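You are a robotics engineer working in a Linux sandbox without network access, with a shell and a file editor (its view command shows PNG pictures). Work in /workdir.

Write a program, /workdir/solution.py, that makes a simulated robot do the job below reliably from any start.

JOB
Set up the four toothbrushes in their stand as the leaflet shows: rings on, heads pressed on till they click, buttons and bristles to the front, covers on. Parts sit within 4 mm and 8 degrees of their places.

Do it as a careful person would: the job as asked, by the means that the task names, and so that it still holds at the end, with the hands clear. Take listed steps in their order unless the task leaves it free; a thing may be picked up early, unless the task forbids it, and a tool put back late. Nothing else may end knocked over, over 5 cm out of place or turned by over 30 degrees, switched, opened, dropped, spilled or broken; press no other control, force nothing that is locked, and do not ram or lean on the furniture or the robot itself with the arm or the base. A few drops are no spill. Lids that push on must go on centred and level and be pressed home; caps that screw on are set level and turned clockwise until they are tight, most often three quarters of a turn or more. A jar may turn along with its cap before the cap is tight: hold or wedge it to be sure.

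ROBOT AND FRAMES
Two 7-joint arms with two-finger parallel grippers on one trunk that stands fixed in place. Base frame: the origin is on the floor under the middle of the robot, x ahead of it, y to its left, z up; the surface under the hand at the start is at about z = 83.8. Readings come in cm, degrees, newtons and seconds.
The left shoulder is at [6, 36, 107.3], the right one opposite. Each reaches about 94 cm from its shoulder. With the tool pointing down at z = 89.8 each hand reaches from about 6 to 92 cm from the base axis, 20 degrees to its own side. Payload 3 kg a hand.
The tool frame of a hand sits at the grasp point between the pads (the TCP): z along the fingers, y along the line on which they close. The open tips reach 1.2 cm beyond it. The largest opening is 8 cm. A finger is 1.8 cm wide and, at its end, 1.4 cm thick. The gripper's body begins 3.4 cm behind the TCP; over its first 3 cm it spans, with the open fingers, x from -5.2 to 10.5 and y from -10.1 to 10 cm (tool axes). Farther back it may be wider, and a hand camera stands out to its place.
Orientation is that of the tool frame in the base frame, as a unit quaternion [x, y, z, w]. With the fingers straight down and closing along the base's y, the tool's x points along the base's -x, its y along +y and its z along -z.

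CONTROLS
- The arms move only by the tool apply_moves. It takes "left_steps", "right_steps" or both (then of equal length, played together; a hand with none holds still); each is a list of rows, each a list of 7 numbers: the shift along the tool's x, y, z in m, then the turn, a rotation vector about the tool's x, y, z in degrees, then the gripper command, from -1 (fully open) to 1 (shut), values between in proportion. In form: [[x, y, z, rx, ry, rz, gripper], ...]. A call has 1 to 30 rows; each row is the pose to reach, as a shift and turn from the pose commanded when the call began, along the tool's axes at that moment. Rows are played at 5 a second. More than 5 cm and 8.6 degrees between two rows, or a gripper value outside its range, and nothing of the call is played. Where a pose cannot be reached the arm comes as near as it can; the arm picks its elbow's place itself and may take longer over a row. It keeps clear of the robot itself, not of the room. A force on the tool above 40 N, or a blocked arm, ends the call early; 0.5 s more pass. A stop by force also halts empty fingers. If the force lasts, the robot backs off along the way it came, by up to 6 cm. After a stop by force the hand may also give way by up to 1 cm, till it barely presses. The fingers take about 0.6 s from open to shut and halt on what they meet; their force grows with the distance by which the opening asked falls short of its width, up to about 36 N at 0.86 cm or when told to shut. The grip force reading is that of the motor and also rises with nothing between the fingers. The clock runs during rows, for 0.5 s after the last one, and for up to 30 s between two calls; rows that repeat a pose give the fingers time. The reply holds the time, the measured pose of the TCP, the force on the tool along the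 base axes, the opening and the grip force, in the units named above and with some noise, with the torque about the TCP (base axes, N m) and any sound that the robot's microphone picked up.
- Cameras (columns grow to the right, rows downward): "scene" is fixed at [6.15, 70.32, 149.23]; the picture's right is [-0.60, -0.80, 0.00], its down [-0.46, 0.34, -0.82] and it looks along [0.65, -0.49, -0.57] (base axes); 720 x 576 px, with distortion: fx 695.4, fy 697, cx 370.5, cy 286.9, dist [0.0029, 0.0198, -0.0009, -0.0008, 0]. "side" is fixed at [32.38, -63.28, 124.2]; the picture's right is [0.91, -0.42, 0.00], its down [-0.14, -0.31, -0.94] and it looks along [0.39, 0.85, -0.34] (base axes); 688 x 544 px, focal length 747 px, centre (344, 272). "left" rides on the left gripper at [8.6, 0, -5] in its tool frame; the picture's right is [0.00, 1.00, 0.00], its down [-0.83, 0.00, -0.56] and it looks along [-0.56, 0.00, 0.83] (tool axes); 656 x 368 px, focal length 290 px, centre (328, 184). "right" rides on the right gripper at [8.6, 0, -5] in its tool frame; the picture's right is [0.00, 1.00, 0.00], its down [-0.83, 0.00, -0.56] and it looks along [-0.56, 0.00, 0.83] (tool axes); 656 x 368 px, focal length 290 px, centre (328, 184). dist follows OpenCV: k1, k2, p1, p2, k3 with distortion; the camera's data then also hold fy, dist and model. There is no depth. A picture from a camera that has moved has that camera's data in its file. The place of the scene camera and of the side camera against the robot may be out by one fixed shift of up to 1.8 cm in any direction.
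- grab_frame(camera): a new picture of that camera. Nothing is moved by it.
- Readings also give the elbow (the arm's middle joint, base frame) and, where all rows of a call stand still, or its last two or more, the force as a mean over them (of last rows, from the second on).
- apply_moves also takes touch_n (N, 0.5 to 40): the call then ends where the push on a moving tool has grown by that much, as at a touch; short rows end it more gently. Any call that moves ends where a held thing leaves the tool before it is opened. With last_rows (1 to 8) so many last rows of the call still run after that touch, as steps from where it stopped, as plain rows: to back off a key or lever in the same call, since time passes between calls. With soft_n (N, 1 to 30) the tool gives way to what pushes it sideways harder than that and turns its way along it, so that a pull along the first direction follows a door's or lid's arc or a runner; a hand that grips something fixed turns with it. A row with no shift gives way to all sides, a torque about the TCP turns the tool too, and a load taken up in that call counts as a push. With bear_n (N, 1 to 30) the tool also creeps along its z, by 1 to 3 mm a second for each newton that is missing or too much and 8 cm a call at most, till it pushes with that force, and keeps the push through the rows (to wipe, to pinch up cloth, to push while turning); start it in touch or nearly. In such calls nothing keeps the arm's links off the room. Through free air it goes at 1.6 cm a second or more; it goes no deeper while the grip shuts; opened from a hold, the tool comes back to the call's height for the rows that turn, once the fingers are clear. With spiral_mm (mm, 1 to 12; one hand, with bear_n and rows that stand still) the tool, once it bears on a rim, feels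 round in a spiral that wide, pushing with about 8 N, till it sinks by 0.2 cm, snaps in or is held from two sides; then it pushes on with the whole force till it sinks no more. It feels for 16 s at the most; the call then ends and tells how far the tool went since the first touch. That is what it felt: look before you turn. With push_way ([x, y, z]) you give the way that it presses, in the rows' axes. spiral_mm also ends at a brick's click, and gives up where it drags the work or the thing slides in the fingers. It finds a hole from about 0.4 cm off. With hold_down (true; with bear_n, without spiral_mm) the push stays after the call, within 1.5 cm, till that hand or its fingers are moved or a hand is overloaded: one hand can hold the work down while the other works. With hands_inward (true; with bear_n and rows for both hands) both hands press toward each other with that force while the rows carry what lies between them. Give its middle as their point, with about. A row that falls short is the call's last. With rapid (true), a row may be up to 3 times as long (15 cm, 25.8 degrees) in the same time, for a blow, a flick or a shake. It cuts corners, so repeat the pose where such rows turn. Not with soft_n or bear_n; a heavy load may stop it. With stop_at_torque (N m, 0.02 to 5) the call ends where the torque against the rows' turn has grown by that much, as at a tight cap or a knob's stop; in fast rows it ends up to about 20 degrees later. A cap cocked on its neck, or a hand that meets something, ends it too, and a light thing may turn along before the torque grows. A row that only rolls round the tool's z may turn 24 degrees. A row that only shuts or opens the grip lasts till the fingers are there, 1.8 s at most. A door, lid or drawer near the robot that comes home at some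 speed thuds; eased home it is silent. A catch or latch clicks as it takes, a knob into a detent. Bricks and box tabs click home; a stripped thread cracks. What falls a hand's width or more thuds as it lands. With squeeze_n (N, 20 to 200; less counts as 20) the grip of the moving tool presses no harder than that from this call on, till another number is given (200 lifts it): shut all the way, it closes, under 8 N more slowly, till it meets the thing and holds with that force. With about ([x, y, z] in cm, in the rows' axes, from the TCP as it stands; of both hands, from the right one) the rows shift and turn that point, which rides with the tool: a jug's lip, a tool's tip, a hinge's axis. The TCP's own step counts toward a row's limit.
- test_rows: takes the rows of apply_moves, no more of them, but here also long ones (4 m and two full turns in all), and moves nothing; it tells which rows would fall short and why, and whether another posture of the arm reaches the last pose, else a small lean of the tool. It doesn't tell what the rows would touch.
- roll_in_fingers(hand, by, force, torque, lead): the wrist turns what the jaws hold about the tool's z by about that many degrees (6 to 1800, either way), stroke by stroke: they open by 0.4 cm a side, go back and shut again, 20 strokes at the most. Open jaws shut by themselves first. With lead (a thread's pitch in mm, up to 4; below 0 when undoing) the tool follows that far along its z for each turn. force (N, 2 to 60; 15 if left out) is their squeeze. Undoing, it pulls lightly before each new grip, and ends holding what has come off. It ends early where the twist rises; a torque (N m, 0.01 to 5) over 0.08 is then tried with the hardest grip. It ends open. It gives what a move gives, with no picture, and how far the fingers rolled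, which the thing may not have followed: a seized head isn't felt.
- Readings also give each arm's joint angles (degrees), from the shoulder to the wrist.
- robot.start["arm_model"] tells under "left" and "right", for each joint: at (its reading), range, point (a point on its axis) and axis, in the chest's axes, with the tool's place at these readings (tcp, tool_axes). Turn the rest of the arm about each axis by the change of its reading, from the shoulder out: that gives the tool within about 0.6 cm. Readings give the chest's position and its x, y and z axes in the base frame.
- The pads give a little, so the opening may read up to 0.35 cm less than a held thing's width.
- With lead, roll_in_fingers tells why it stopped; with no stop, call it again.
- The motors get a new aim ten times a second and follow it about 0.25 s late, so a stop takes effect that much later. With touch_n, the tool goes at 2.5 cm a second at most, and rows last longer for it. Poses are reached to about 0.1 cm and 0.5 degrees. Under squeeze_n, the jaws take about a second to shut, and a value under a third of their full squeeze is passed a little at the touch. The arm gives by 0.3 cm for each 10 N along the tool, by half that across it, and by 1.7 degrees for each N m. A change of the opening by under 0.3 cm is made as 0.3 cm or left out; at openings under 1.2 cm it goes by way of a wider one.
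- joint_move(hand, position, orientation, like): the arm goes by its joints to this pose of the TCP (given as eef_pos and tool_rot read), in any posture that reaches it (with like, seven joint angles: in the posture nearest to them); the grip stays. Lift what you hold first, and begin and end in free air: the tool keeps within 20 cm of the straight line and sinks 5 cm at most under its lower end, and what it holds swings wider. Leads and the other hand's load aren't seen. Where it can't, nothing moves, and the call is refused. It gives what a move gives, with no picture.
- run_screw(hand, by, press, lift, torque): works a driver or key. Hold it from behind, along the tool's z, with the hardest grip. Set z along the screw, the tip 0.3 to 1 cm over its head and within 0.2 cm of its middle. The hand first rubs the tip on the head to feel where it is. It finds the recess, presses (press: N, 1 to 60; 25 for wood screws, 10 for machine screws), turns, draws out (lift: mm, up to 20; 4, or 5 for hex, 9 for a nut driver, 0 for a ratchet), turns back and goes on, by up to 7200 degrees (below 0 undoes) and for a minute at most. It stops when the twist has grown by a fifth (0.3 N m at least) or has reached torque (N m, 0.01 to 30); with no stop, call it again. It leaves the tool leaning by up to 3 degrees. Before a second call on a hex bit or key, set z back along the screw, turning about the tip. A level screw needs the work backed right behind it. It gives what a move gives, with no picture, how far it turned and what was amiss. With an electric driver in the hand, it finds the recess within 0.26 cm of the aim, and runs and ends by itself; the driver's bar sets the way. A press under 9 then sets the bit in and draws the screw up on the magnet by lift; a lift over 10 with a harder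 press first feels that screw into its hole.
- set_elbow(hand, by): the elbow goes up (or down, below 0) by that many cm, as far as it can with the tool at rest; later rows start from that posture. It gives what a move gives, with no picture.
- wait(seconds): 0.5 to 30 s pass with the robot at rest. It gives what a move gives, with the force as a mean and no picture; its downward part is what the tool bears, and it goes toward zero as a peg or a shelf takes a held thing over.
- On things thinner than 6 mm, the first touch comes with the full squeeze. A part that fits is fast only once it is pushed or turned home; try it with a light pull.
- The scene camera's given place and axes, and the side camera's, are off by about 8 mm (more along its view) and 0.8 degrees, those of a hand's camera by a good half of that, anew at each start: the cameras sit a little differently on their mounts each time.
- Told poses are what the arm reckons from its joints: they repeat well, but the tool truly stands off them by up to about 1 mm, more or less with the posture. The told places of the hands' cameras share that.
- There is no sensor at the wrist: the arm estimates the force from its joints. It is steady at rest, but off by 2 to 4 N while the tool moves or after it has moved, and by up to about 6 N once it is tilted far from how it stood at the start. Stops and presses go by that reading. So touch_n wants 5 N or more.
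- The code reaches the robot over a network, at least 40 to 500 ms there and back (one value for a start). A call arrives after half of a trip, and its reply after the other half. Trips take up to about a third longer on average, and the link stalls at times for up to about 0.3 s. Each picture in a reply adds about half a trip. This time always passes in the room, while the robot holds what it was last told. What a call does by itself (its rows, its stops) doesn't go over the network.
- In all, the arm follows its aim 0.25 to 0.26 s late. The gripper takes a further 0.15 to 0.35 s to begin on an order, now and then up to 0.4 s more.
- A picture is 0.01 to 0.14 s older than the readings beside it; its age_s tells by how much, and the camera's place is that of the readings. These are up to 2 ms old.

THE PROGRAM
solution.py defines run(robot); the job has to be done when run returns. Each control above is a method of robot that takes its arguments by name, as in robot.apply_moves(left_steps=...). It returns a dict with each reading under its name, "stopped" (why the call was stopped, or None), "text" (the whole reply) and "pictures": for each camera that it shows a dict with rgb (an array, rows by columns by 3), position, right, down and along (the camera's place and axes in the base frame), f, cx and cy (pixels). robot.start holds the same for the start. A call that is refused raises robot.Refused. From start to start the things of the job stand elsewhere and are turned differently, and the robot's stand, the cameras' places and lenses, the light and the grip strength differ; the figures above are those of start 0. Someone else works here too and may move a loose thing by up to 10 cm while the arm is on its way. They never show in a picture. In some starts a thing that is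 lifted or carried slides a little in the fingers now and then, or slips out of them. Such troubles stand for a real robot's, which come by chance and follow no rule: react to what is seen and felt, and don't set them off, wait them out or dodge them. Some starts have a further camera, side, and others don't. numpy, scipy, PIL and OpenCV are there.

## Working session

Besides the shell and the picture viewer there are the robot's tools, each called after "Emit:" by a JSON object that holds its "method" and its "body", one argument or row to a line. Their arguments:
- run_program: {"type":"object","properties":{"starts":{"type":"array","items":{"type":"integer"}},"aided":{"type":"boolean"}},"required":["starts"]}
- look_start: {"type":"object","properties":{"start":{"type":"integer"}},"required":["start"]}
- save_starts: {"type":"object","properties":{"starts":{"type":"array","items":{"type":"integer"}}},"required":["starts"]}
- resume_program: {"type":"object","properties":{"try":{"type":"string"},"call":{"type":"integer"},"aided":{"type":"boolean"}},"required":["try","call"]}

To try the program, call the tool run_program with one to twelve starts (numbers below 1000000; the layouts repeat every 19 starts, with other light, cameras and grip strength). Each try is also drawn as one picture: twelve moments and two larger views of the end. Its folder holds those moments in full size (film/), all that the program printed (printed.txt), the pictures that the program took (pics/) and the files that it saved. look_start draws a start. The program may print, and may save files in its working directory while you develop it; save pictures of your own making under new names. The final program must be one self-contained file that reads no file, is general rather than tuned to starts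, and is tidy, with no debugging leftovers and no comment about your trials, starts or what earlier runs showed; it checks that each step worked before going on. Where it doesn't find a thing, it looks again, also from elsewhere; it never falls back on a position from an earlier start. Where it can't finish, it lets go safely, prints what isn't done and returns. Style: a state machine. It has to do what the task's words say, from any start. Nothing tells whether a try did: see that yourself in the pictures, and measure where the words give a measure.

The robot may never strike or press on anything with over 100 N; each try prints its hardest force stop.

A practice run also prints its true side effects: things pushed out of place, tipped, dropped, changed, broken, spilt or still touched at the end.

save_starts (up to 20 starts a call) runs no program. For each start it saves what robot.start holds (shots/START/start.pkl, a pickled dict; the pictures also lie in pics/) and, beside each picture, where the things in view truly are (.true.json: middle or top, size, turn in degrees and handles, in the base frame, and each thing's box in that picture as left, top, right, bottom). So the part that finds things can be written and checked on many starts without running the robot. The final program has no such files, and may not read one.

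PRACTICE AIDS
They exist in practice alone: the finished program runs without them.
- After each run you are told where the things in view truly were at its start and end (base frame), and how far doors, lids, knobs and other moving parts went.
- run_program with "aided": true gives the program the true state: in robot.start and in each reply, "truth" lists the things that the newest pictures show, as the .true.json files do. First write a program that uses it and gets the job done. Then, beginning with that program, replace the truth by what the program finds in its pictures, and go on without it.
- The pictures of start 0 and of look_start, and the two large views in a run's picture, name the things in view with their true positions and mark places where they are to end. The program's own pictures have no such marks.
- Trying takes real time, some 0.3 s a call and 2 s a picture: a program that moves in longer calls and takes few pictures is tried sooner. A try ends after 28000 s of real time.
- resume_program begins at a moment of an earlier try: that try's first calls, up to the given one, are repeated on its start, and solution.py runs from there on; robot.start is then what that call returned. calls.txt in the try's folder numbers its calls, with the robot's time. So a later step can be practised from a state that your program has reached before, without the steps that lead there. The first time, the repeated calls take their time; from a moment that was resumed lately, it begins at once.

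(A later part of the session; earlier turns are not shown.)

```bash
cd /workdir; sed -n 200,420p src/50_job.py; cat dev/hook.py dev/drop2.py dev/drops.txt
```

```text
            self.tries.update({(kind, slot): MOST_TRIES / 2 for slot in slots})
            raise Setback(f"no {kind} that is still needed was found within reach")
        return self.approach

    # ---- states: taking a part to its place

    def approach(self):
        """Brings the hand over the part and looks at it from close by."""
        move, arm, part = self.move, self.move.arm, self.move.part
        self.make_way_for(arm)
        arm.aim_opening(move.grip.opening + move.wider)
        for _ in range(3):
            self.travel(arm, move.at_part(move.grip.hover))
            frame = sight_loose(self.room, part, arm.look())
            if frame is None:
                raise Setback(f"the {part} is no longer where it was")
            part.frame = frame
            if np.all(np.less(apart(arm.tool, move.at_part(move.grip.hover)), (0.8, 10))):
                return self.grasp
        raise Setback(f"the {part} doesn't show clearly")

    def grasp(self):
        move, arm, part = self.move, self.move.arm, self.move.part
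        goal = move.at_part(0)
        arm.follow([move.at_part(move.grip.hover)])
        self.way_out = arm.tool
        if not arm.lower_to(goal, 6, 0.3):
            raise Setback(f"the fingers met something on their way down to the {part}")
        in_hand = inverse(raised(goal, arm.tool[2, 3] - goal[2, 3])) @ move.taken()
        arm.shut()
        if not -0.25 < arm.gap - move.grip.width < 0.25 + 0.3 * fallen(part.frame) + move.wider:
            raise Setback(f"the fingers didn't close on the {part} as they should")
        self.room.parts.remove(part)
        arm.load, arm.in_hand, self.way_out = part, in_hand, None
        arm.follow([raised(arm.tool, 1.0 if fallen(part.frame) else move.grip.lift)])
        return self.carry

    def carry(self):
        self.travel(self.move.arm, self.move.before_target())
        return self.align

    def align(self):
        """Looks at the held part and its seat together, and brings the one over the other."""
        move, arm, room = self.move, self.move.arm, self.room
        for _ in range(4):
            view = arm.look()
            held = sight_held(room, arm, view)
            if held.support > LEAST_SUPPORT:
                arm.in_hand = inverse(view.tool) @ held.frame
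            elif not fallen(move.part.frame):
                raise Setback(f"the {move.part} doesn't show in the fingers")
            if not move.relay:
                view.load = arm.held_body()
                self.sight_seat(view)
            if np.all(np.less(apart(view.tool @ arm.in_hand, move.before_target() @ arm.in_hand), (0.5, 5))):
                arm.follow([move.over_target()])
                self.way_out = move.at_target(move.grip.hover)
                return self.put_down if move.relay else self.insert
            arm.follow([move.before_target()])
        raise Setback(f"the {move.part} can't be brought over its place")

    def sight_seat(self, view):
        move, room = self.move, self.room
        base, seat = room.base(*move.step), room.seat(*move.step)
        found = sight_fitted(room, base, view)
        if found.support < 0.5:
            found = max(found, sight_fitted(room, base, view, loose=3), key=lambda each: each.support)
        if found.support < LEAST_SUPPORT:
            raise Setback(f"the {base} is no longer where it was")
        seen = levelled(found.frame @ inverse(base.frame) @ seat, move.grip.entry)
        room.shift_thing(base, found.frame)
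        turned = wrap(yaw_of(room.seat(*move.step)) - yaw_of(move.target), 360 / len(move.grip.spins))
        move.target = upright(seen[:3, 3], yaw_of(move.target) + turned * (move.part.kind != "ring"))

    def put_down(self):
        if not self.move.arm.lower_to(self.move.at_target(-0.5), 5, 1.0):
            raise Setback(f"the {self.move.part} met something above the counter")
        return self.let_go

    def insert(self):
        """Lowers the held part into or onto its seat."""
        move, arm, grip = self.move, self.move.arm, self.move.grip
        seen, line_of_sight = move.target, heading(bearing(arm.tool[:3, 1]) - 90)
        for beside in (0.0, -0.25, 0.25):  # along its line of sight the camera judges least well
            if beside and move.part.kind == "handle":
                arm.feel_round()
                move.target = shifted(move.target, (arm.tool - move.at_target(0))[:3, 3] * [1, 1, 0])
            elif beside:
                move.target, height = shifted(seen, beside * line_of_sight), (arm.tool - move.at_target(0))[2, 3]
                arm.follow([raised(arm.tool, 0.5), move.at_target(height + 0.5)])
            if arm.lower_to(move.at_target(-grip.beyond), 6, grip.beyond + grip.slack):
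                return self.press if move.part.kind == "head" else self.let_go
        raise Setback(f"the {move.part} didn't go down to its seat")

    def press(self):
        """Presses a head on till it clicks."""
        move = self.move
        if not any("snap" in move.arm.press_towards(move.at_target(-1.8), force) for force in (30, 36, 39)):
            self.flaws[move.step] = "didn't click"
        return self.let_go

    def let_go(self):
        move, arm, part = self.move, self.move.arm, self.move.part
        was_fallen, part.frame = fallen(part.frame), move.target.copy()
        part.in_doubt = was_fallen and part.kind == "cover"
        if not move.relay:
            part.frame[2, 3], part.slot = self.room.seat(*move.step)[2, 3], move.slot
        self.room.parts.append(part)
        self.inspected = self.inspected and move.relay
        self.surveyed = self.surveyed and not was_fallen
        arm.open_to(move.grip.opening if was_fallen else move.grip.release)
        self.withdraw()
        return self.choose if move.relay else self.verify

    def verify(self):
        """Looks whether the part is in its place and faces the front."""
        move, part, room = self.move, self.move.part, self.room
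        view = move.arm.look()
        found = sight_fitted(room, part, view)
        if part.kind == "handle" and found.support_of("button") < LEAST_SUPPORT:
            room.shift_thing(part, seek_front(part, view))
            found = sight_fitted(room, part, view)
        if not borne_out(found, part):
            raise Setback(f"the {part} doesn't show in its place")
        room.shift_thing(part, found.frame)
        if part.kind in ("handle", "head") and abs(room.askew(part)) > 4.5:
            if abs(room.askew_brush(move.slot)) > 1.5 and move.twists < 20:
                return self.twist
            if abs(room.askew(part)) > 8:
                self.flaws[move.step] = "doesn't face the front"
        return self.choose

    def twist(self):
        """Turns a brush in its hole towards the front, as far as the hand can in one stroke."""
        move, arm, room = self.move, self.move.arm, self.room
        handle, obstacles = room.fitted("handle", move.slot), Obstacles(room, move.part)
        move.twists += 1
        move.target[:2, 3] = move.part.frame[:2, 3]
        for share in (1.0, 0.6, 0.3):
            stroke = share * np.clip(-room.askew_brush(move.slot), -30, 30)
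            lead = wrap(yaw_of(move.part.frame) - yaw_of(move.target)) if move.part.kind == "head" else -stroke / 2
            first, last = spun(move.at_target(0), lead), spun(move.at_target(0), lead + stroke)
            tools = [raised(tool, rise) for tool in (first, last) for rise in (0, move.grip.hover)]
            if all(Posture(arm.shoulder, tool).possible and obstacles.from_arm(arm, tool, move.grip.release) > 0.1
                   for tool in tools):
                break
        arm.follow([raised(first, move.grip.hover)])
        self.way_out = arm.tool
        if not arm.lower_to(first, 6, 0.3):
            raise Setback(f"the fingers met something on their way down to the {move.part}")
        arm.shut()
        arm.follow([last])
        room.shift_thing(handle, spun(handle.frame, stroke))
        self.way_out = raised(last, move.grip.hover)
        arm.open_to(move.grip.release)
        self.withdraw()
        return self.verify

    # ---- states: getting over a setback

    def recover(self):
        """Gets the hand free. Everything is looked at again once it is empty."""
        if self.move:
            arm = self.move.arm
            if arm.load:
                return self.regain
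            arm.open_to(max(arm.span, self.move.grip.release))
            self.way_out = None
            self.lift_clear(arm, least=self.move.grip.hover / 2)
        return self.choose

    def regain(self):
        """Finds out how the part sits in the fingers now, and goes on with it or puts it down."""
        move, arm = self.move, self.move.arm
        found = sight_held(self.room, arm, arm.look(), slid=True)
        if found.support > LEAST_SUPPORT:
            arm.in_hand = inverse(arm.tool) @ found.frame
        elif self.tries[move.step] > 1:
            return self.leave_load
        self.way_out = None
        self.lift_clear(arm, least=0)
        to_seat = not move.relay and self.tries[move.step] % 3 != 0 and self.setbacks <= MOST_SETBACKS
        onward = Planner(self.room, self.arms, self.failed_ways).onward(move, to_seat)
        if onward is None or self.tries[move.step] > MOST_TRIES + 1:
            return self.leave_load
        self.move = onward
        return self.carry

    def leave_load(self):
        """Lowers the held part onto whatever is under it and lets go of it there."""
        arm = self.move.arm
        shape, frame = arm.held_body()
        height = apply(frame, shape.corners)[:, 2].min() - self.room.ground.height
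        arm.feel_towards(raised(arm.tool, -height - 0.3), 5)
        arm.open_to(self.move.grip.opening)
        return self.recover

    def finish(self):
        steps = [functools.partial(self.park, arm) for arm in self.arms]
        if self.move:
            steps[:0] = [self.leave_load, self.recover] if self.move.arm.load else [self.recover]
        for step in steps:
            try:
                step()
            except (Setback, self.robot.Refused) as setback:
                print(f"While clearing away: {setback}.")
        faults = {**self.flaws, **dict.fromkeys(self.room.open_steps(), "isn't fitted")}
        for (kind, slot), fault in faults.items():
            print(f"Not done: the {kind} of brush {slot + 1} from the left {fault}.")
        if not faults:
            print("All four brushes are set up.")


def run(robot):
    Job(robot).run()
# ---- dev hook
import pickle as _pk, time as _time, copy as _copy
np.set_printoptions(precision=2, suppress=True, linewidth=200)
_LOG = []; _T = {"truth": [], "job": None, "state": ""}; _F = open("dev.txt", "w")
def _say(*a):
    print(*a, file=_F, flush=True)
def lean_of(frame): return math.degrees(math.acos(np.clip(frame[2, 2], -1.0, 1.0)))
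def _tframe(t): return upright([t['centre'][0], t['centre'][1], t['foot_top_z'][0]], t['yaw'] - 90)
def _true(kind, frame, colour=None):
    c = [t for t in _T["truth"] if kind in t['name'] and (kind not in ("handle", "ring") or colour in t['name'])]
    c = [t for t in c if norm(_tframe(t)[:3, 3] - frame[:3, 3]) < 4 or kind in ("handle", "ring", "stand")]
    return min(c, key=lambda t: norm(_tframe(t)[:3, 3] - frame[:3, 3])) if c else None
def _err(thing, frame, shape=None):
    t = _true(thing.kind, frame, thing.colour)
    if not t: return ""
    mid = apply(frame, [0, 0, thing.shape.middle[2]])
    return f"err {mid - t['centre']} {wrap(yaw_of(frame) - t['yaw'] + 90, {'cover': 90, 'ring': 1e-3}.get(thing.kind, 360)):.0f} lean {lean_of(frame):.1f}/{t['tilt']}"
def _snapshot(job):
    r = job.room
    return dict(things=[(t.kind, t.colour, None if t.frame is None else t.frame.copy(), t.slot) for t in r.things()], counter=r.ground.height,
                loads={a.side: (a.load.kind, a.load.colour, a.in_hand.copy()) for a in job.arms if a.load})
def _look(self):
    reply = self.robot.grab_frame(camera=self.side); _T["truth"] = reply.get("truth", [])
    pic = reply["pictures"][self.side]
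    _LOG.append(dict(picture=pic, side=self.side, tool=self.tool, gap=self.gap, state=_T["state"], truth=_T["truth"], time=self.readings["time"], **_snapshot(_T["job"])))
    return View(pic, self.camera, self.tool, self.gap, self.held_body())
Arm.look = _look
_play = Arm.play
def _play2(self, poses, **o):
    try:
        return _play(self, poses, **o)
    finally:
        r = self.readings; e = apart(self.tool, poses[-1])
        for k in [k for k in r if "out of reach" in k or "clear" in k]:
            _say("      REACH", k[:5], r.pop(k), r[self.side + "_joint angles"], r[self.side + "_elbow"])
        if o or r["stopped"] or r["heard"] or e[0] > 0.5 and len(poses) != 29:
            _say(f"      play t={r['time']} {o} n={len(poses)} at {self.tool[:3,3]} left {self.tool[:3,3]-poses[-1][:3,3]} F {np.array(r[self.side + '_ft_force'])} gap {self.gap} heard '{r['heard']}' {(r['stopped'] or '').replace('stopped in ', '').replace('the force on the tool changed by as much as was asked', 'TOUCH').split(';')[0][:90]}")
Arm.play = _play2
def _wrap(name, show):
    f = globals()[name]
    def g(*a, **k):
        r = f(*a, **k); _say(f"    {name} #{len(_LOG)-1}", show(r, *a)); return r
    globals()[name] = g
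_untwist = Arm.untwist
def _untwist2(self, goal):
    _say("    UNTWIST", self.side, self.tool[:3, 3], self.readings[self.side + "_joint angles"]); _untwist(self, goal); _say("      ->", self.tool[:3, 3], self.readings[self.side + "_joint angles"])
Arm.untwist = _untwist2
_wrap("sight_loose", lambda r, room, part, view: f"{part} " + ("None" if r is None else f"d {r[:3,3]-part.frame[:3,3]} {wrap(yaw_of(r)-yaw_of(part.frame)):.0f} {_err(part, r)}"))
_wrap("sight_fitted", lambda r, room, th, *a: f"{th} s {r.support:.2f}/{r.count} own {r.support_of(th.colour):.2f} b {r.support_of('button'):.2f} d {r.frame[:3,3]-th.frame[:3,3]} {wrap(yaw_of(r.frame)-yaw_of(th.frame)):.0f} {_err(th, r.frame)}")
_wrap("sight_held", lambda r, room, arm, *a: f"{arm.load} s {r.support:.2f}/{r.count} d {r.frame[:3,3]-arm.held_body()[1][:3,3]} {turn_vector(r.frame@inverse(arm.held_body()[1]))} {_err(arm.load, r.frame)}")
_wrap("take_stock", lambda r, room, *a: f"missing {r} " + " ".join(f"{t.kind[:2]}{t.frame[:3,3].round(1)}{yaw_of(footing(t.kind, t.frame))%360:.0f}{'F' * int(fallen(t.frame))}{'?' * t.in_doubt}" for t in room.things() if t.slot is None and (fallen(t.frame) or t.in_doubt or len(_LOG) < 30 or t.kind == room.open_steps()[0][0]))
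    + " TRUE " + " ".join({f"{t['name'].split()[-1]}{np.round(t['centre'], 1)}/{t['tilt']}" for l in _LOG[-12:] for t in l["truth"] if t['tilt'] > 8}))
_wrap("sight_cover", lambda r, room, th, views: f"{len(views)} views {r[:3,3]} axis {r[:3,2]} {_err(th, r)}")
_CP = {}
def _checkpoint(job):
    r = job.room
    _CP[_T["calls"]] = dict(time=job.arms[0].readings["time"], snap=_snapshot(job), ground=dict(vars(r.ground)), backdrop=r.backdrop, colours=r.colours,
        posts=[(s.corners[:, :2].max().round(3), s.corners[:, 2].max().round(3), f) for s, f in r.posts], cams={a.side: (a.camera.error, a.camera.gain) for a in job.arms},
        readings={k: v for k, v in job.arms[0].readings.items() if k not in ("pictures", "truth")}, grips={a.side: a.grip for a in job.arms})
    _pk.dump(_CP, open("cp.pkl", "wb"))
def _restore(job):
    import glob
    name, call = open("/workdir/dev/resume.txt").read().split(); _T["calls"] = int(call)
    c = _pk.load(open(f"/workdir/runs/{name}/cp.pkl", "rb"))[int(call)]; r = job.room
    r.backdrop, r.colours = c["backdrop"], c["colours"]; vars(r.ground).update(c["ground"])
    r.posts = [(post_shape(float(a), float(b)), f) for a, b, f in c["posts"]]
    for k, col, f, s in c["snap"]["things"]:
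        if k == "stand": r.stand = Thing(k, col, f)
        else: r.parts.append(Thing(k, col, f, s))
    for a in job.arms:
        a.camera.error, a.camera.gain = c["cams"][a.side]; a.calibrated = True; a.grip = c["grips"][a.side]
class _Robot:
    def __init__(self, robot):
        self._r = robot; self.Refused = robot.Refused; self.start = robot.start
        if robot.start.get("time", 1) > 0:
            name, call = open("/workdir/dev/resume.txt").read().split()
            self.start = _pk.load(open(f"/workdir/runs/{name}/cp.pkl", "rb"))[int(call)]["readings"]
    def __getattr__(self, name):
        def f(**k):
            _T["calls"] += 1
            return getattr(self._r, name)(**k)
        return f
_T["calls"] = 0
_survey = Job.survey
def _survey2(self):
    if self.room.stand is None and self.robot.start["time"] > 0 and not _LOG:
        _restore(self); self.surveyed = True; self.inspected = False; return self.choose
    return _survey(self)
Job.survey = _survey2
def _state(name):
    f = getattr(Job, name)
    def g(self):
        _T["job"] = self; _T["state"] = name; m = self.move
        if name == "choose" and self.surveyed: _checkpoint(self)
        if name == "approach":
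            side = bearing(m.grasp[:3, 1]) - 90
            _say(f"== call {_T['calls']} t={m.arm.readings['time']:.0f} cpu={_time.process_time():.0f} {m.part} at {m.part.frame[:3,3]} -> {m.slot} {m.target[:3,3] if m.relay else ''} {m.arm.side} side {wrap(m.way[2]-180):.0f} pitch {m.way[3]} {f'FALLEN obl {m.oblique} to lean {lean_of(m.target):.0f} ' * int(fallen(m.part.frame))}cost {m.cost:.1f}")
        elif name not in ("choose", "grasp", "carry", "align", "let_go", "verify", "insert", "press") and not name.startswith("fit_"): _say("  " + name)
        try:
            return f(self)
        except Exception as e:
            _say("  !!", name, repr(e)); raise
    setattr(Job, name, g)
for _n in [n for n in vars(Job) if n in ("survey", "choose", "approach", "grasp", "carry", "align", "put_down", "let_go", "verify", "inspect", "recover", "regain", "twist", "leave_load", "insert", "press", "examine") or n.startswith("fit_")]: _state(_n)
_run = run
def run(robot):
    try:
        _run(_Robot(robot))
    finally:
        j = _T["job"]
        _pk.dump(dict(log=_LOG, cams={a.side: (a.camera.error, a.camera.gain) for a in j.arms}, bare=j.room.ground.points, ground=dict(vars(j.room.ground)), backdrop=j.room.backdrop), open("log.pkl", "wb"))
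        _say(f"end t={j.arms[0].readings['time']:.0f} cpu={_time.process_time():.0f} pics={len(_LOG)} setbacks={j.setbacks}")

MOST_SETBACKS = 8
# dev: open the fingers in mid-carry on purpose, to practise the recovery
_PLAN = eval(open("/workdir/dev/drops.txt").read()); _SEEN = collections.Counter()
_carry = Job.carry
def _carry3(self):
    m, arm = self.move, self.move.arm
    if not fallen(m.part.frame) and not getattr(m.part, "counted", 0):
        m.part.counted = 1; _SEEN[m.part.kind] += 1
        share = _PLAN.get((m.part.kind, _SEEN[m.part.kind]))
        if share:
            path = Route(self.room, arm, m.before_target()).find()
            poses = paced([arm.tool, *path], 1.1 if m.part.kind == "handle" else 1.8); n = int(share * len(poses))
            while n > 24:
                arm.play(poses[:20]); poses, n = poses[20:], n - 20
            rows = arm.rows(poses[:n + 4])
            for r in rows[arm.side + "_steps"][max(0, n - 2):]: r[6] = 1 - (arm.gap + 1.0) / 4
            _say("    DROP", m.part, "from", (poses[n] @ arm.in_hand)[:3, 3])
            arm.readings.update(self.robot.apply_moves(**rows), heard=""); arm.load = None; arm.shut()
            raise Setback(f"the {m.part} was dropped on purpose")
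    return _carry(self)
Job.carry = _carry3
MOST_SETBACKS = 16
{("handle",2):0.45, ("ring",2):0.8, ("head",2):0.35, ("head",4):0.8, ("cover",2):0.8, ("cover",4):0.65}
```

```bash
cd /workdir; cat src/25_finding.py
```

```text
# --------------------------------------------------------------------------- finding things

def agreement(shape, frames, views):
    """0 to 1 for each of the poses: how well the views show the shape's colours there."""
    turns, places = frames[:, :3, :3].swapaxes(1, 2), frames[:, None, :3, 3]
    scores, weights = [], []
    for colour, (points, normals) in shape.samples.items():
        points, normals = points @ turns + places, normals @ turns
        matched, looked = np.full(len(frames), 1.0), np.full(len(frames), 3.0)
        for view in views:
            image = 1 - view.colour_map(shape.pieces[0].colour) if colour == "opening" else view.colour_map(colour)
            values, seen = view.look_up(image, points)
            sight = view.eye - points
            facing = seen * np.clip(3 * (normals * sight).sum(-1) / norm(sight), 0, 1)
            if colour == "blue":  # a cover is glossy; its sides mirror what is round them
                facing *= ramp(normals[..., 2], 0.3, 0.7)
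            matched += (facing * values).sum(1)
            looked += facing.sum(1)
        scores.append(matched / looked)
        weights.append(1.0 if colour in HUES or colour == "black" else 0.3)
    return np.average(scores, axis=0, weights=weights)


def search(shape, guess, views, doubt):
    """The pose within the doubt round `guess` whose colours agree best, and that agreement."""
    chance = np.random.default_rng(0)
    states = np.zeros((1, 6))
    for share in (1.0, 0.5, 0.25, 0.12):
        states = np.vstack([states, chance.choice(states, 110) + share * doubt.sizes * chance.normal(size=(110, 6))])
        moves = np.tile(np.eye(4), (len(states), 1, 1))
        moves[:, :3, :3], moves[:, :3, 3] = turn(states[:, 3:]), states[:, :3]
        frames = doubt.about @ moves @ inverse(doubt.about) @ guess
        scores = agreement(shape, frames, views)
        best = np.argsort(0.002 * norm(states / doubt.sizes) ** 2 - scores)[:8]
        states = states[best]
    return frames[best[0]], scores[best[0]]


def views_of(point, views, most=4):
    """The nearest views that have the point in sight."""
    showing = [view for view in views if view.within(view.project(point)[0], 12) and view.project(point)[1] > 4]
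    return sorted(showing, key=lambda view: norm(view.eye - point))[:most]


def resting(shape, shift, yaw, lift=0.03, lean=0.3):
    """Gives the doubt about a pose of a thing that stands or lies on something."""
    return lambda frame: Doubt(pose(apply(frame, shape.core)), (shift, shift, lift), (lean, lean, yaw))


def locate(shape, guesses, views, others, doubt_at):
    """The best fit of a shape near one of the guesses; its `score` also weighs the colours.

    `doubt_at` gives the doubt about a guess.
    """
    views = views_of(apply(guesses[0], shape.core), views)
    guesses = [guesses[index] for index in np.argsort(-agreement(shape, np.array(guesses), views))[:12]]
    rough = sorted((search(shape, guess, views, doubt_at(guess)) for guess in guesses), key=lambda found: -found[1])
    best = Fit(guesses[0], np.zeros(0), np.zeros(0, str))
    for frame, agreed in rough:
        if agreed > max(0.4, rough[0][1] - 0.15):
            doubt = doubt_at(frame)
            narrowed = Doubt(doubt.about, np.minimum(doubt.sizes[:3], 0.3), np.minimum(doubt.sizes[3:], 10))
            found = fit(shape, frame, views, narrowed, others)
            found.score = found.borne_out.sum() / max(found.count, 30) * agreement(shape, found.frame[None], views)[0]
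            best = max(best, found, key=lambda found: found.score)
    return best


GRID_STEP = 0.25


def level_mean(views, images, z):
    """The mean over the views of what their images show at each cell of the level grid."""
    tops = [view.top_view(image, level_grid(GRID_STEP), z) for view, image in zip(views, images)]
    return sum(top * seen for top, seen in tops) / (sum(seen.astype(np.float32) for _, seen in tops) + 0.3)


def peaks(votes, count, least, spacing):
    """Places of the level grid with the most votes."""
    grid, votes, found = level_grid(GRID_STEP), votes.copy(), []
    while len(found) < count and votes.max() > least:
        found.append(grid[np.unravel_index(votes.argmax(), votes.shape)])
        votes[norm(grid - found[-1]) < spacing] = 0
    return found


def blurred(image, width):
    return cv2.GaussianBlur(image, (0, 0), width / GRID_STEP)


def colour_votes(views, colour, heights, width):
    images = [view.colour_map(colour) for view in views]
    votes = np.prod([blurred(level_mean(views, images, z), width) for z in heights], axis=0) ** (1 / len(heights))
    return votes - blurred(votes, 3.0)


def distances(mask):
    """For each cell of the level grid, how far it is inside the mask."""
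    return cv2.distanceTransform(mask.astype(np.uint8), cv2.DIST_L2, 5) * GRID_STEP


def cell_of(points):
    grid = level_grid(GRID_STEP)
    cells = np.round((np.asarray(points)[..., :2] - grid[0, 0]) / GRID_STEP).astype(int)
    return tuple(np.moveaxis(np.clip(cells, 0, np.array(grid.shape[:2]) - 1), -1, 0))


class Ground:
    """The counter: its height, the x of its front edge, where it is bare and where trays lie on it."""

    def __init__(self):
        self.points = np.zeros((0, 3))
        self.height = STATED_COUNTER_HEIGHT
        self.edge = WORK_AREA[0][0]
        self.off_tray = self.bare = np.zeros(level_grid(GRID_STEP).shape[:2])

    def add_points(self, points):
        self.points = np.vstack([self.points, points])
        self.height = float(np.median(self.points[:, 2]))
        self.edge = np.percentile(self.points[:, 0], 1.5) - 0.5

    def map_out(self, views):
        def shown(colour, z):
            share = blurred(level_mean(views, [view.colour_map(colour) for view in views], z), 0.4)
            return (share > 0.45) & (level_grid(GRID_STEP)[..., 0] > self.edge)

        trays = np.zeros(self.bare.shape, np.uint8)
        patches = shown("tray", self.height + TRAY_HEIGHT).astype(np.uint8)
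        for contour in cv2.findContours(patches, cv2.RETR_EXTERNAL, cv2.CHAIN_APPROX_SIMPLE)[0]:
            if cv2.contourArea(contour) * GRID_STEP ** 2 > 40:
                cv2.fillConvexPoly(trays, cv2.convexHull(contour), 1)
        self.off_tray = distances(trays == 0)
        self.bare = distances(shown("counter", self.height) & (trays == 0))

    def level(self, points, margin=0.0):
        """The height of the ground at points; that of a tray if one lies within the margin."""
        return self.height + TRAY_HEIGHT * (self.off_tray[cell_of(points)] <= margin)

    def under(self, points, margin):
        """How far the ground lies under the lowest of the points."""
        return (points[:, 2] - self.level(points, margin)).min()


def read_labels(frame, views):
    """For the stand at this pose: how much each label shows each handle's and each ring's colour."""
    patch = box((3.5,), (-1.6, -1.3, 1.3, 1.6), (1.2, 1.8, 2.4))
    dot = box((3.5,), (-0.3, 0, 0.3), (1.5, 1.8, 2.1))
    shown = np.zeros((2, 4, 4))
    for view in views:
        if apply(inverse(frame), view.eye)[0] > 7:
            for row, (points, colours) in enumerate(((patch, HANDLE_COLOURS), (dot, RING_COLOURS))):
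                for (slot, y), (index, colour) in itertools.product(enumerate(HOLE_PLACES), enumerate(colours)):
                    values, seen = view.look_up(view.colour_map(colour), apply(frame, points + [0, y, 0]))
                    shown[row, slot, index] = max(shown[row, slot, index], (values * seen).mean())
    return shown


def label_match(shown):
    return np.mean([table[linear_sum_assignment(-table)] for table in shown])


def find_stand(views, counter, guesses, others):
    """The stand's pose, by its row of holes or else from the guesses; None if it doesn't show."""
    light = level_mean(views, [np.minimum(view.rgb.mean(2), 0.8) for view in views], counter + STAND_HEIGHT)
    around = [np.roll(blurred(light, 0.2), np.round(heading(angle)[:2] * 2.1 / GRID_STEP).astype(int), (0, 1))
              for angle in range(0, 360, 30)]
    holes = np.clip(np.sort(around, axis=0)[2] - blurred(light, 0.6), 0, 0.2)
    yaws = np.arange(0, 180, 2)
    rows = np.array([sum(np.roll(holes, np.round(heading(yaw + 90)[:2] * y / GRID_STEP).astype(int), (0, 1))
                         for y in HOLE_PLACES) for yaw in yaws])
    for place in peaks(rows.max(0), 3, 0.1, 3.0):
        guesses = [*guesses, upright([*place, counter], yaws[rows.argmax(0)[cell_of(place)]])]
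    shape, best, best_score = shape_of("stand", "white"), None, 0.0
    for guess in guesses:
        near = views_of(guess[:3, 3], views)
        found = fit(shape, guess, near, resting(shape, 0.5, 4)(guess), others(guess), reach=0.6)
        for frame in (found.frame, found.frame @ upright((0, 0, 0), 180)):
            labels = label_match(read_labels(frame, views))
            if found.support > 0.45 and labels > 0.3 and found.support + labels > best_score:
                best, best_score = frame, found.support + labels
    return best


def find_backdrop(points, counter, behind):
    """The leaflet's plane, as a normal towards the robot and an offset; it lies beyond x = `behind`."""
    points = points[(points[:, 2] > counter + 1.5) & (points[:, 0] > behind)]
    chance, best = np.random.default_rng(0), []
    for _ in range(600 if len(points) > 20 else 0):
        a, b, c = points[chance.choice(len(points), 3, replace=False)]
        normal = np.cross(b - a, c - a)
        normal = -np.sign(normal[0]) * normal / max(norm(normal), 1e-6)
        near = points[np.abs((points - a) @ normal) < 0.5]
        if normal[0] < -0.6 and 0 < normal[2] < 0.75 and len(near) > len(best):
            best = near
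    if len(best) < 20:
        normal = np.array([-0.9, 0.0, 0.436])
        return normal, -normal @ [behind + 5, 0, counter]
    normal = np.linalg.svd(best - best.mean(0), full_matrices=False)[2][2]
    normal *= -np.sign(normal[0])
    return normal, -normal @ best.mean(0)


# kind: heights at which its colour shows when it stands, its width, yaws to try, least score
LOOKS = {
    "handle": ((3.5, 6, 8.5, 11), 0.7, range(0, 360, 45), 0.25),
    "ring": ((0.2,), 0.9, (0,), 0.3),
    "cover": ((2.0,), 0.7, (0, 30, 60), 0.4),
    "head": ((6.2,), 0.4, range(0, 360, 30), 0.35),
}


def turned_round(shape, frame, yaws):
    """The pose turned by each of the angles about the upright line through the shape's core."""
    about = pose(apply(frame, shape.core))
    return [spun(about, yaw) @ inverse(about) @ frame for yaw in yaws]


def standing_fits(kind, colour, count, views, ground, others):
    heights, width, yaws, least = LOOKS[kind]
    shape, fits = shape_of(kind, colour), []
    votes = colour_votes(views, colour, ground.height + TRAY_HEIGHT + np.array(heights), width)
    for place in peaks(votes, count + 5, 0.06, 2.0):
        guess = pose([*place, ground.level(place)] - shape.core * [1, 1, 0])
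        doubt_at = resting(shape, 0.4, 4 if kind == "head" else 15)
        fits.append(locate(shape, turned_round(shape, guess, yaws), views, others, doubt_at))
        if len(distinct(fits, count, least + 0.12, shape, others)) == count:
            break
    return fits


def laid(shape, place, direction, roll, ground):
    """The pose of a part that lies with its core over a place and its top towards a direction."""
    frames = []
    for tilt in range(78, 103):
        frame = upright([*place, 0], direction) @ pose(rotation=turn((0, tilt, 0)) @ turn(UP * roll)) @ pose(-shape.core)
        frames.append(raised(frame, -ground.under(apply(frame, shape.corners), 0)))
    return min(frames, key=lambda frame: apply(frame, (0, 0, shape.middle[2]))[2])


def lying_handle_guesses(shape, views, ground):
    """A handle that has fallen over shows as a stripe of its colour."""
    grid = level_grid(GRID_STEP)
    for level in (ground.height + 1.7, ground.height + 3.2):
        votes = np.maximum(colour_votes(views, shape.pieces[0].colour, [level], 0.6), 0)
        for middle in peaks(blurred(votes, 2.0), 3, 0.03, 8.0):
            for _ in range(3):
                near = norm(grid - middle) < 7
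                middle = np.average(grid[near], axis=0, weights=votes[near] ** 2 + 1e-9)
            along = np.linalg.eigh(np.cov(grid[near].T, aweights=votes[near] ** 2 + 1e-9))[1][:, 1]
            frames = [laid(shape, middle, bearing(way), roll, ground) for way in (along, -along)
                      for roll in range(0, 360, 90)]
            yield [raised(frame, max(0.0, level - 0.8 - apply(frame, shape.core)[2])) for frame in frames]


def lying_head_guesses(shape, views, ground, others):
    votes = colour_votes(views, "bristle", [ground.height + 1.4], 0.4)
    for place in peaks(votes, 10, 0.06, 2.0):
        point = np.array([[*place, ground.height + 1.4]])
        if all(body.distance(apply(inverse(frame), point)) > 0.3 for body, frame in others):
            yield [laid(shape, place, direction, roll, ground) for direction in range(0, 360, 15)
                   for roll in range(0, 360, 90)]


def find_standing(kind, colour, count, views, ground, others):
    """Poses of up to `count` parts of one kind that stand on the counter or a tray."""
    fits = standing_fits(kind, colour, count, views, ground, others)
    return distinct(fits, count, LOOKS[kind][3], shape_of(kind, colour), others)


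def find_lying(kind, colour, count, views, ground, others):
    """Poses of up to `count` handles or heads that have fallen over."""
    shape = shape_of(kind, colour)
    places = (lying_handle_guesses(shape, views, ground) if kind == "handle"
              else lying_head_guesses(shape, views, ground, others))
    fits = [locate(shape, guesses, views, others, resting(shape, 0.5, 6, lift=0.3, lean=5)) for guesses in places]
    return distinct(fits, count, LOOKS[kind][3], shape, others)


def distinct(fits, count, least, shape, others):
    """Poses of the best fits that lie neither in each other nor in other things."""
    frames = []
    for found in sorted(fits, key=lambda found: -found.score):
        middle = apply(found.frame, shape.middle)[None]
        bodies = [*others, *((shape, frame) for frame in frames)]
        if found.score > least and all(body.distance(apply(inverse(frame), middle)) > 0.3 for body, frame in bodies):
            frames.append(found.frame)
    return frames[:count]
```

```bash
cd /workdir; cut -c1-260 runs/026_start3/dev.txt | sed -n 1,70p; cat dev/rv.py
```

```text
  survey
    take_stock #11 missing [] st[72.7 11.9 83.8]169 ha[71.8 38.3 84.6]176 ha[73.4 51.3 84.6]173 ha[71.  31.7 84.6]173 ha[72.6 44.7 84.6]174 ri[63.7 45.8 84.6]340 ri[62.1 32.7 84.6]354 ri[64.5 52.4 84.7]346 ri[61.4 37.8 84.6]357 he[ 74.1 -15.2  84.6]219 he[74.9
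== call 27 t=61 cpu=31 purple handle at [72.65 44.74 84.63] -> 3  left side 0 pitch 0 cost 1.4
    sight_loose #12 purple handle d [ 0.03 -0.   -0.  ] -1 err [-0.14  0.05  0.08] -0 lean 0.2/0
      play t=101.9 {'touch_n': 6} n=18 at [72.63 44.8  96.35] left [-0.02  0.05 -0.03] F [-0.4  1.3 -0.2] gap 4.41 heard '' 
    sight_held #13 purple handle s 0.77/239 d [-0.13 -0.12 -0.02] [-0.59  0.89  0.  ] err [-0.11  0.08 -0.01] -1 lean 1.0/1
    sight_fitted #13 stand s 0.83/456 own 0.76 b 0.00 d [-0.07  0.04  0.  ] -0 err [-0.16  0.14  0.  ] 0 lean 0.1/0
      play t=127.3 {'touch_n': 6} n=12 at [71.21  4.56 96.45] left [ 0.03 -0.    0.42] F [ 1.3  0.2 -1. ] gap 2.45 heard '' row 12 (left hand): TOUCH
    sight_fitted #14 purple handle s 0.93/169 own 0.92 b 1.00 d [ 0.08 -0.05 -0.04] -0 err [-0.1   0.02  0.01] -0 lean 0.1/0
== call 43 t=131 cpu=32 pink handle at [71.03 31.66 84.65] -> 2  left side 0 pitch 0 cost 2.1
    sight_loose #15 pink handle d [ 0.01 -0.03 -0.  ] -1 err [-0.17  0.04  0.1 ] -1 lean 0.2/0
      play t=142.5 {'touch_n': 6} n=18 at [71.06 31.65 96.43] left [ 0.04 -0.    0.03] F [ 0.9  0.3 -0.1] gap 4.35 heard '' 
    DROP pink handle from [66.93 21.12 84.26]
  recover
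  survey
    take_stock #27 missing [] st[72.7 11.9 83.8]169 ha[71.9 38.2 84.6]175 ha[73.4 51.3 84.6]172 ri[63.7 45.8 84.6]337 ri[62.1 32.7 84.6]349 ri[64.5 52.4 84.6]3 ri[61.4 37.7 84.6]6 he[ 74.2 -15.2  84.6]218 he[ 72.7 -28.4  84.6]168 he[74.9 -8.7 84.6]169 he[ 73.5
  inspect
    sight_fitted #28 stand s 0.85/312 own 0.78 b 0.00 d [ 0.06 -0.04  0.01] -0 err [-0.04  0.04  0.01] 0 lean 0.0/0
    sight_fitted #28 purple handle s 0.98/125 own 0.97 b 1.00 d [-0.03  0.04  0.  ] 2 err [-0.03 -0.04  0.05] 2 lean 0.1/0
== call 83 t=241 cpu=62 pink handle at [66.89 23.5  85.11] -> 2 [65.  26.  83.8] right side -180 pitch 5 FALLEN obl 0.0 to lean 0 cost 3.6
    sight_loose #29 pink handle d [ 0.01 -0.09  0.13] -0 err [-0.12 -0.01  0.05] -91 lean 90.7/90
      play t=254.5 {'touch_n': 6} n=18 at [62.7  13.87 85.49] left [ 0.03  0.01 -0.01] F [-0.7 -2.4  1.8] gap 4.41 heard '' 
      REACH right row 26 (row 26: joint 5 at its end (1 is at the shoulder); short by 0.2 cm and 3.0 degrees) [45.6, 47.3, -0.4, 78.7, -163.4, 25.7, 12.3] [26.19, -15.49, 122.7]
      play t=264.3 {} n=9 at [64.99 23.13 94.47] left [ 0.18 -2.54 -0.56] F [ 0.2 -0.8  0.6] gap 2.43 heard '' 
  !! carry Refused('row 1 steps farther than a row can; nothing moved')
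  recover
  regain
    sight_held #30 pink handle s 0.77/179 d [0.14 0.14 0.01] [ 0.64  0.04 -0.01] err [0.12 0.05 0.04] -13 lean 26.6/26
    sight_held #31 pink handle s 0.77/179 d [ 0.05 -0.08  0.04] [-0.35 -0.08  0.01] err [0.16 0.06 0.06] -13 lean 0.6/1
  put_down
      play t=271.5 {'touch_n': 5} n=4 at [64.46 25.74 94.24] left [-0.04 -0.02  0.57] F [-0.6 -2.   3.2] gap 2.43 heard '' row 4 (right hand): TOUCH
  survey
  !! survey Setback('there is no clear way for the right hand')
  recover
  survey
  !! survey Setback('there is no clear way for the right hand')
  recover
  survey
  !! survey Setback('there is no clear way for the right hand')
  recover
  survey
  !! survey Setback('there is no clear way for the right hand')
  recover
  survey
  !! survey Setback('there is no clear way for the right hand')
  recover
  survey
  !! survey Setback('there is no clear way for the right hand')
  recover
  survey
  !! survey Setback('there is no clear way for the right hand')
  recover
  survey
  !! survey Setback('there is no clear way for the right hand')
  recover
  survey
  !! survey Setback('there is no clear way for the right hand')
  recover
  survey
  !! survey Setback('there is no clear way for the right hand')
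  recover
  survey
  !! survey Setback('there is no clear way for the right hand')
  recover
  survey
  !! survey Setback('there is no clear way for the right hand')
  recover
  survey
  !! survey Setback('there is no clear way for the right hand')
  recover
import sys; sys.path.insert(0,'/workdir/dev')
from util import *
class FA: pass
def load(run):
    D=pickle.load(open(glob.glob(f'/workdir/runs/{run}*/log.pkl')[0],'rb')); cams={}
    for s,(e,g) in D['cams'].items(): cams[s]=Camera(); cams[s].error=e; cams[s].gain=g
    D['cam']=cams; return D
def plain(D,i):
    l=D['log'][i]; return View(l['picture'],D['cam'][l['side']],l['tool'],l['gap'])
def surveys(D):
    out=[]; last=None
    for i,l in enumerate(D['log']):
        if l['state']=='survey':
            if last!=i-1: out.append([])
            out[-1].append(i); last=i
    return out
def ground(D):
    if 'G' not in D:
        G=D['G']=Ground(); G.add_points(D['bare']); S=surveys(D)
        if 'ground' in D: vars(G).update(D['ground'])
        elif S: G.map_out([plain(D,i) for i in S[0]])
        else: G.off_tray=G.off_tray+50
    return D['G']
def state(D,i):
    l=D['log'][i]; R=Room(); R.ground=ground(D); R.backdrop=D['backdrop']
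    for k,c,f,s in l['things']:
        t=Thing(k,c,f,s)
        if k=='stand': R.stand=t
        else: R.parts.append(t)
    a=Arm.__new__(Arm); a.side=l['side']; a.sign=1 if a.side=='left' else -1; a.shoulder=np.array([6,36*a.sign,107.3]); a.camera=D['cam'][a.side]
    a.readings={a.side+'_eef_pos':l['tool'][:3,3],a.side+'_tool_rot':Rotation.from_matrix(l['tool'][:3,:3]).as_quat(),a.side+'_finger_gap':l['gap']}; a.load=None; a.grip=1-l['gap']/4
    if a.side in l['loads']:
        k,c,ih=l['loads'][a.side]; a.load=Thing(k,c,None); a.in_hand=ih
    v=View(l['picture'],a.camera,l['tool'],l['gap'],a.held_body())
    return R,a,v
def full(v,items,others=(),scale=2):
    im=cv2.resize(v.raw,None,fx=scale,fy=scale,interpolation=cv2.INTER_CUBIC)
    for shape,frame in items:
        pts,px,nr,inner,outer=outline(v,shape,frame,[o for o in others if o[1] is not frame])
        if len(px):
            o,w=edge_candidates(v,px,nr,inner,outer,2); ok=((np.abs(o)<1)&(w>.15)).any(1)
            for p,k in zip((px+.5)*scale-.5,ok): cv2.circle(im,tuple(np.round(p).astype(int)),1,(0,255,0) if k else (255,0,0),-1)
    return im
def save(im,name='/tmp/v.png'): cv2.imwrite(name,im[:,:,::-1])
if __name__=='__main__':
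    D=load(sys.argv[1]); ims=[]
    for i in map(int,sys.argv[2:]):
        R,a,v=state(D,i); B=R.bodies()+([a.held_body()] if a.load else []); v.load=None
        ims.append(full(v,B,B,2 if len(sys.argv)==3 else 1))
    while len(ims)>1 and len(ims)%2: ims.append(ims[0]*0)
    save(ims[0] if len(ims)==1 else np.vstack([np.hstack(ims[i:i+2]) for i in range(0,len(ims),2)]))
```

```bash
cd /workdir; grep -v "sight_fitted\|touch_n" runs/026_start0/dev.txt | cut -c1-230 | sed -n 1,130p
```

```text
  survey
    take_stock #11 missing [] st[68.2 21.4 83.8]146 ha[74.4 46.3 84.6]181 ha[74.1 59.6 84.6]181 ha[74.5 39.7 84.6]182 ha[74.2 52.9 84.6]181 ri[65.2 52.8 84.6]355 ri[65.5 39.5 84.6]358 ri[65.1 59.4 84.6]8 ri[65.4 46.2 84.6]1 he[75.
== call 26 t=56 cpu=35 black handle at [74.09 59.56 84.6 ] -> 1  left side 0 pitch 0 cost 1.4
    sight_loose #12 black handle d [ 0.05 -0.01 -0.02] 0 err [ 0.05 -0.05  0.03] 0 lean 0.1/0
    sight_held #13 black handle s 0.54/233 d [0.1  0.09 0.  ] [ 0.8  -0.43 -0.42] err [ 0.07 -0.08 -0.06] -0 lean 0.9/1
== call 43 t=126 cpu=37 teal handle at [74.42 46.32 84.6 ] -> 0  left side 0 pitch 0 cost 2.4
    sight_loose #15 teal handle d [ 0.01 -0.   -0.01] -0 err [-0.   -0.08  0.04] 0 lean 0.3/0
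    DROP teal handle from [69.03 39.04 85.05]
  recover
  survey
    take_stock #27 missing [] st[68.3 21.3 83.8]146 ha[74.5 39.8 84.6]181 ha[74.2 52.9 84.7]180 ri[65.3 52.7 84.7]349 ri[65.4 39.5 84.6]30 ri[65.1 59.4 84.6]348 ri[65.4 46.2 84.6]343 he[ 75.2 -12.   84.6]150 he[75.2 -5.4 84.6]223 
  inspect
== call 83 t=226 cpu=66 pink handle at [74.54 39.76 84.63] -> 2  left side 0 pitch 0 cost 1.1
    sight_loose #29 pink handle d [-0.   -0.05  0.  ] -0 err [ 0.03 -0.08  0.08] 0 lean 0.1/0
    sight_held #30 pink handle s 0.84/250 d [ 0.02  0.17 -0.03] [1.14 0.02 0.68] err [ 0.03 -0.08 -0.04] -0 lean 1.0/1
== call 99 t=267 cpu=70 purple handle at [74.24 52.94 84.66] -> 3  left side 0 pitch 0 cost 1.3
    sight_loose #32 purple handle d [ 0.   -0.03 -0.01] -0 err [ 0.02 -0.07  0.1 ] -1 lean 0.2/0
    sight_held #33 purple handle s 0.82/236 d [ 0.1   0.06 -0.02] [ 0.85 -0.16  0.19] err [ 0.01 -0.04  0.02] -0 lean 0.9/1
  !! choose Setback('no handle that is still needed was found within reach')
  recover
  survey
    take_stock #46 missing [] ha[68.2 39.7 86.3]67F TRUE handle[65.2 33.  85.5]/96
  inspect
== call 146 t=395 cpu=112 teal handle at [68.17 39.73 86.3 ] -> 0 [64.83 50.96 87.07] left side 0 pitch -12 FALLEN obl 0.0 to lean 96 cost 1.4
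    sight_loose #48 teal handle d [-0.03 -0.08  0.07] 0 err [ 0.03 -0.17  0.14] 89 lean 95.6/96
    sight_held #49 teal handle s 0.76/157 d [-0.03 -0.07  0.11] [0.69 0.34 0.26] err [ 0.08 -0.11  0.2 ] 88 lean 96.8/96
  put_down
  survey
    take_stock #61 missing [] ha[65.8 51.8 85.9]117F TRUE handle[69.2 45.2 85.9]/90
== call 189 t=487 cpu=149 teal handle at [65.84 51.79 85.9 ] -> 0 [64.8  51.01 85.9 ] left side -15 pitch 0 FALLEN obl -15.0 to lean 90 cost 2.7
    sight_loose #62 teal handle d [0.01 0.01 0.06] -0 err [-0.   -0.06 -0.02] 89 lean 90.6/90
    sight_held #63 teal handle s 0.47/145 d [0.1  0.05 0.07] [-0.29  0.33 -0.79] err [ 0.1  -0.23  0.1 ] 91 lean 89.6/89
  put_down
  survey
    take_stock #75 missing [] ha[66.  51.9 86. ]117F TRUE handle[69.4 45.3 85.9]/90
== call 227 t=592 cpu=184 teal handle at [66.05 51.9  86.  ] -> 0 [64.8  51.01 85.99] left side -15 pitch 0 FALLEN obl -15.0 to lean 90 cost 2.8
    sight_loose #76 teal handle d [-0.05 -0.02 -0.07] 0 err [-0.05 -0.07 -0.02] 94 lean 90.4/90
    sight_held #77 teal handle s 0.57/145 d [0.1  0.06 0.15] [ 0.53 -0.11 -0.71] err [ 0.08 -0.03  0.11] 93 lean 90.7/90
  put_down
  survey
    take_stock #89 missing [] ha[66.  51.7 86. ]117F TRUE handle[69.4 45.2 85.9]/90
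  !! choose Setback('no handle that is still needed was found within reach')
  recover
  survey
    take_stock #101 missing [] ha[66.  51.7 86. ]117F TRUE handle[69.4 45.2 85.9]/90
  inspect
== call 299 t=814 cpu=252 orange ring at [65.27 46.11 84.64] -> 3  left side 0 pitch 0 cost 1.4
    sight_loose #103 orange ring d [ 0.    0.02 -0.  ] 0 err [-0.03 -0.07  0.  ] -0 lean 0.4/0
    sight_held #104 orange ring s 0.98/108 d [ 0.04 -0.11  0.07] [-0.42 -0.1  -0.  ] err [ 0.03 -0.09  0.  ] 0 lean 0.6/0
== call 315 t=855 cpu=256 red ring at [65.36 39.57 84.64] -> 1  left side 0 pitch 0 cost 1.3
    sight_loose #106 red ring d [-0.01  0.02 -0.  ] 0 err [-0.04 -0.01 -0.01] 0 lean 0.2/0
    DROP red ring from [ 68.55  25.23 100.61]
  recover
  survey
    UNTWIST left [ 66.03   7.97 108.82] [87.9, 31.2, -72.3, 102.6, 29.6, 55.4, 7.6]
      -> [ 55.98  29.98 114.83] [18.8, -2.8, -12.2, 108.3, 0.8, 86.1, 6.4]
    take_stock #118 missing [] ha[66.1 51.7 86. ]117F TRUE 
  inspect
== call 354 t=956 cpu=361 green ring at [65.14 59.4  84.61] -> 2  left side 0 pitch 0 cost 1.3
    sight_loose #120 green ring d [ 0.02 -0.03 -0.  ] 0 
    sight_held #121 green ring s 1.00/109 d [ 0.06 -0.09  0.08] [-0.7   0.28 -0.  ] 
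  !! choose Setback('no ring that is still needed was found within reach')
  recover
  survey
    take_stock #134 missing [] ha[66.  51.8 86.1]117F TRUE 
  inspect
== call 399 t=1134 cpu=474 red ring at [66.2  27.38 83.84] -> 1  left side 0 pitch 20 cost 3.1
    sight_loose #136 red ring d [ 0.05 -0.01  0.02] 0 
    sight_held #137 red ring s 0.74/98 d [ 0.03 -0.06 -0.03] [ 0.13 -1.04 -0.  ] err [ 0.17 -0.05 -0.03] -0 lean 1.0/180
== call 415 t=1171 cpu=476 head at [ 75.21 -12.02  84.61] -> 1  left side 22 pitch 25 cost 4.5
    sight_loose #139 head d [ 0.06 -0.08 -0.03] 1 err [ 0.17 -0.1  -0.03] 1 lean 0.1/0
    sight_held #140 head s 0.84/114 d [-0.03 -0.11 -0.16] [-0.36  0.07  0.01] err [-0.01 -0.08  0.01] 5 lean 0.2/1
      play t=1205.9 {} n=2 at [ 69.7   23.61 102.31] left [-0.05  0.02 -1.74] F [ 2.  -2.8  4.6] gap 0.68 heard '' 
== call 432 t=1209 cpu=478 head at [75.3   1.12 84.67] -> 2  left side -22 pitch 0 cost 3.7
    sight_loose #142 head d [ 0.04 -0.05 -0.01] -5 err [ 0.13 -0.02  0.05] 1 lean 0.4/0
    DROP head from [71.04  4.12 88.89]
  recover
  survey
    take_stock #154 missing ['head'] ha[66.  51.7 86.1]117F TRUE head[69.5 10.3 84.6]/91 handle[69.4 45.2 85.9]/90 ring[69.7 23.6 97.1]/180
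    UNTWIST right [ 65.99   2.05 108.8 ] [163.8, -41.3, -110.8, 87.6, -52.6, 70.1, 59.9]
      -> [ 56.04 -24.99 114.81] [24.3, -1.1, -12.7, 106.5, 2.2, 86.5, 11.2]
    take_stock #166 missing ['head'] ha[66.  51.7 86.1]117F TRUE head[69.5 10.3 84.6]/91 handle[69.4 45.2 85.9]/90 ring[69.7 23.6 97.1]/180
  inspect
== call 500 t=1397 cpu=583 head at [75.29 -5.45 84.61] -> 2  left side -68 pitch 20 cost 5.0
    sight_loose #168 head d [ 0.06 -0.08 -0.02] -3 err [ 0.15 -0.02 -0.02] 1 lean 0.1/0
    sight_held #169 head s 0.89/92 d [ 0.02 -0.03  0.06] [-0.29 -0.06 -0.  ] err [ 0.09 -0.13  0.07] -0 lean 0.4/0
== call 518 t=1445 cpu=585 head at [ 75.25 -18.65  84.56] -> 3  right side 22 pitch 25 cost 3.4
    sight_loose #171 head d [0.04 0.07 0.01] 4 
    DROP head from [66.02 12.12 98.71]
  recover
  survey
    take_stock #183 missing ['head', 'head'] ha[66.  51.7 86.1]117F TRUE handle[69.4 45.2 85.9]/90 ring[69.7 23.6 97.1]/180 head[69.5 10.1 84.6]/91
    take_stock #195 missing ['head'] ha[66.1 51.7 86.1]117F he[73.1  9.7 84.7]355F TRUE handle[69.4 45.2 85.9]/90 ring[69.7 23.6 97.1]/180 head[69.5 10.1 84.6]/91
  inspect
== call 588 t=1648 cpu=703 head at [73.13  9.68 84.68] -> 3 [74.5  -2.   85.49] right side -30 pitch 12 FALLEN obl -30.0 to lean 88 cost 6.3
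    sight_loose #197 head None
  !! approach Setback('the head is no longer where it was')
  recover
  survey
    take_stock #209 missing ['head', 'head'] ha[66.1 51.7 86. ]117F TRUE handle[69.4 45.2 85.9]/90 ring[69.7 23.6 97.1]/180 head[69.5 10.1 84.6]/91
    take_stock #221 missing ['head'] ha[66.  51.7 86.1]117F he[73.1  9.7 84.8]355F TRUE handle[69.4 45.2 85.9]/90 ring[69.7 23.6 97.1]/180 head[69.5 10.1 84.6]/91
  inspect
== call 657 t=1850 cpu=815 head at [73.06  9.68 84.79] -> 3 [74.5  -2.   85.49] right side -45 pitch 12 FALLEN obl -45.0 to lean 89 cost 7.0
    sight_loose #223 head None
  !! approach Setback('the head is no longer where it was')
  recover
  survey
    take_stock #235 missing ['head', 'head'] ha[66.  51.7 86. ]117F TRUE handle[69.4 45.2 85.9]/90 ring[69.7 23.6 97.1]/180 head[69.5 10.1 84.6]/91
    take_stock #247 missing ['head'] ha[66.  51.7 86.1]117F he[73.1  9.7 84.7]355F TRUE handle[69.4 45.2 85.9]/90 ring[69.7 23.6 97.1]/180 head[69.5 10.1 84.6]/91
  inspect
== call 719 t=2038 cpu=916 head at [73.1   9.67 84.7 ] -> 3 [74.5  -2.   85.49] right side -30 pitch 12 FALLEN obl -30.0 to lean 88 cost 9.3
    sight_loose #249 head None
  !! approach Setback('the head is no longer where it was')
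  recover
  survey
    take_stock #261 missing ['head', 'head'] ha[66.1 51.7 86. ]117F TRUE handle[69.4 45.2 85.9]/90 ring[69.7 23.6 97.1]/180 head[69.5 10.1 84.6]/91
    take_stock #273 missing ['head'] ha[66.  51.7 86.1]117F he[73.1  9.7 84.7]355F TRUE handle[69.4 45.2 85.9]/90 ring[69.7 23.6 97.1]/180 head[69.5 10.1 84.6]/91
  inspect
== call 783 t=2230 cpu=1020 head at [73.09  9.66 84.69] -> 3 [74.5  -2.   85.49] right side -45 pitch 12 FALLEN obl -45.0 to lean 88 cost 10.0
    sight_loose #275 head None
  !! approach Setback('the head is no longer where it was')
  recover
  survey
    take_stock #287 missing ['head', 'head'] ha[66.  51.7 86.1]117F TRUE handle[69.4 45.2 85.9]/90 ring[69.7 23.6 97.1]/180 head[69.5 10.1 84.6]/91
    take_stock #299 missing ['head'] ha[66.1 51.7 86. ]117F he[73.1  9.7 84.7]355F TRUE handle[69.4 45.2 85.9]/90 ring[69.7 23.6 97.1]/180 head[69.5 10.1 84.6]/91
  inspect
== call 845 t=2419 cpu=1122 head at [73.09  9.66 84.72] -> 3 [74.5  -2.   85.49] right side -30 pitch 12 FALLEN obl -30.0 to lean 89 cost 12.3
    sight_loose #301 head None
  !! approach Setback('the head is no longer where it was')
  recover
```

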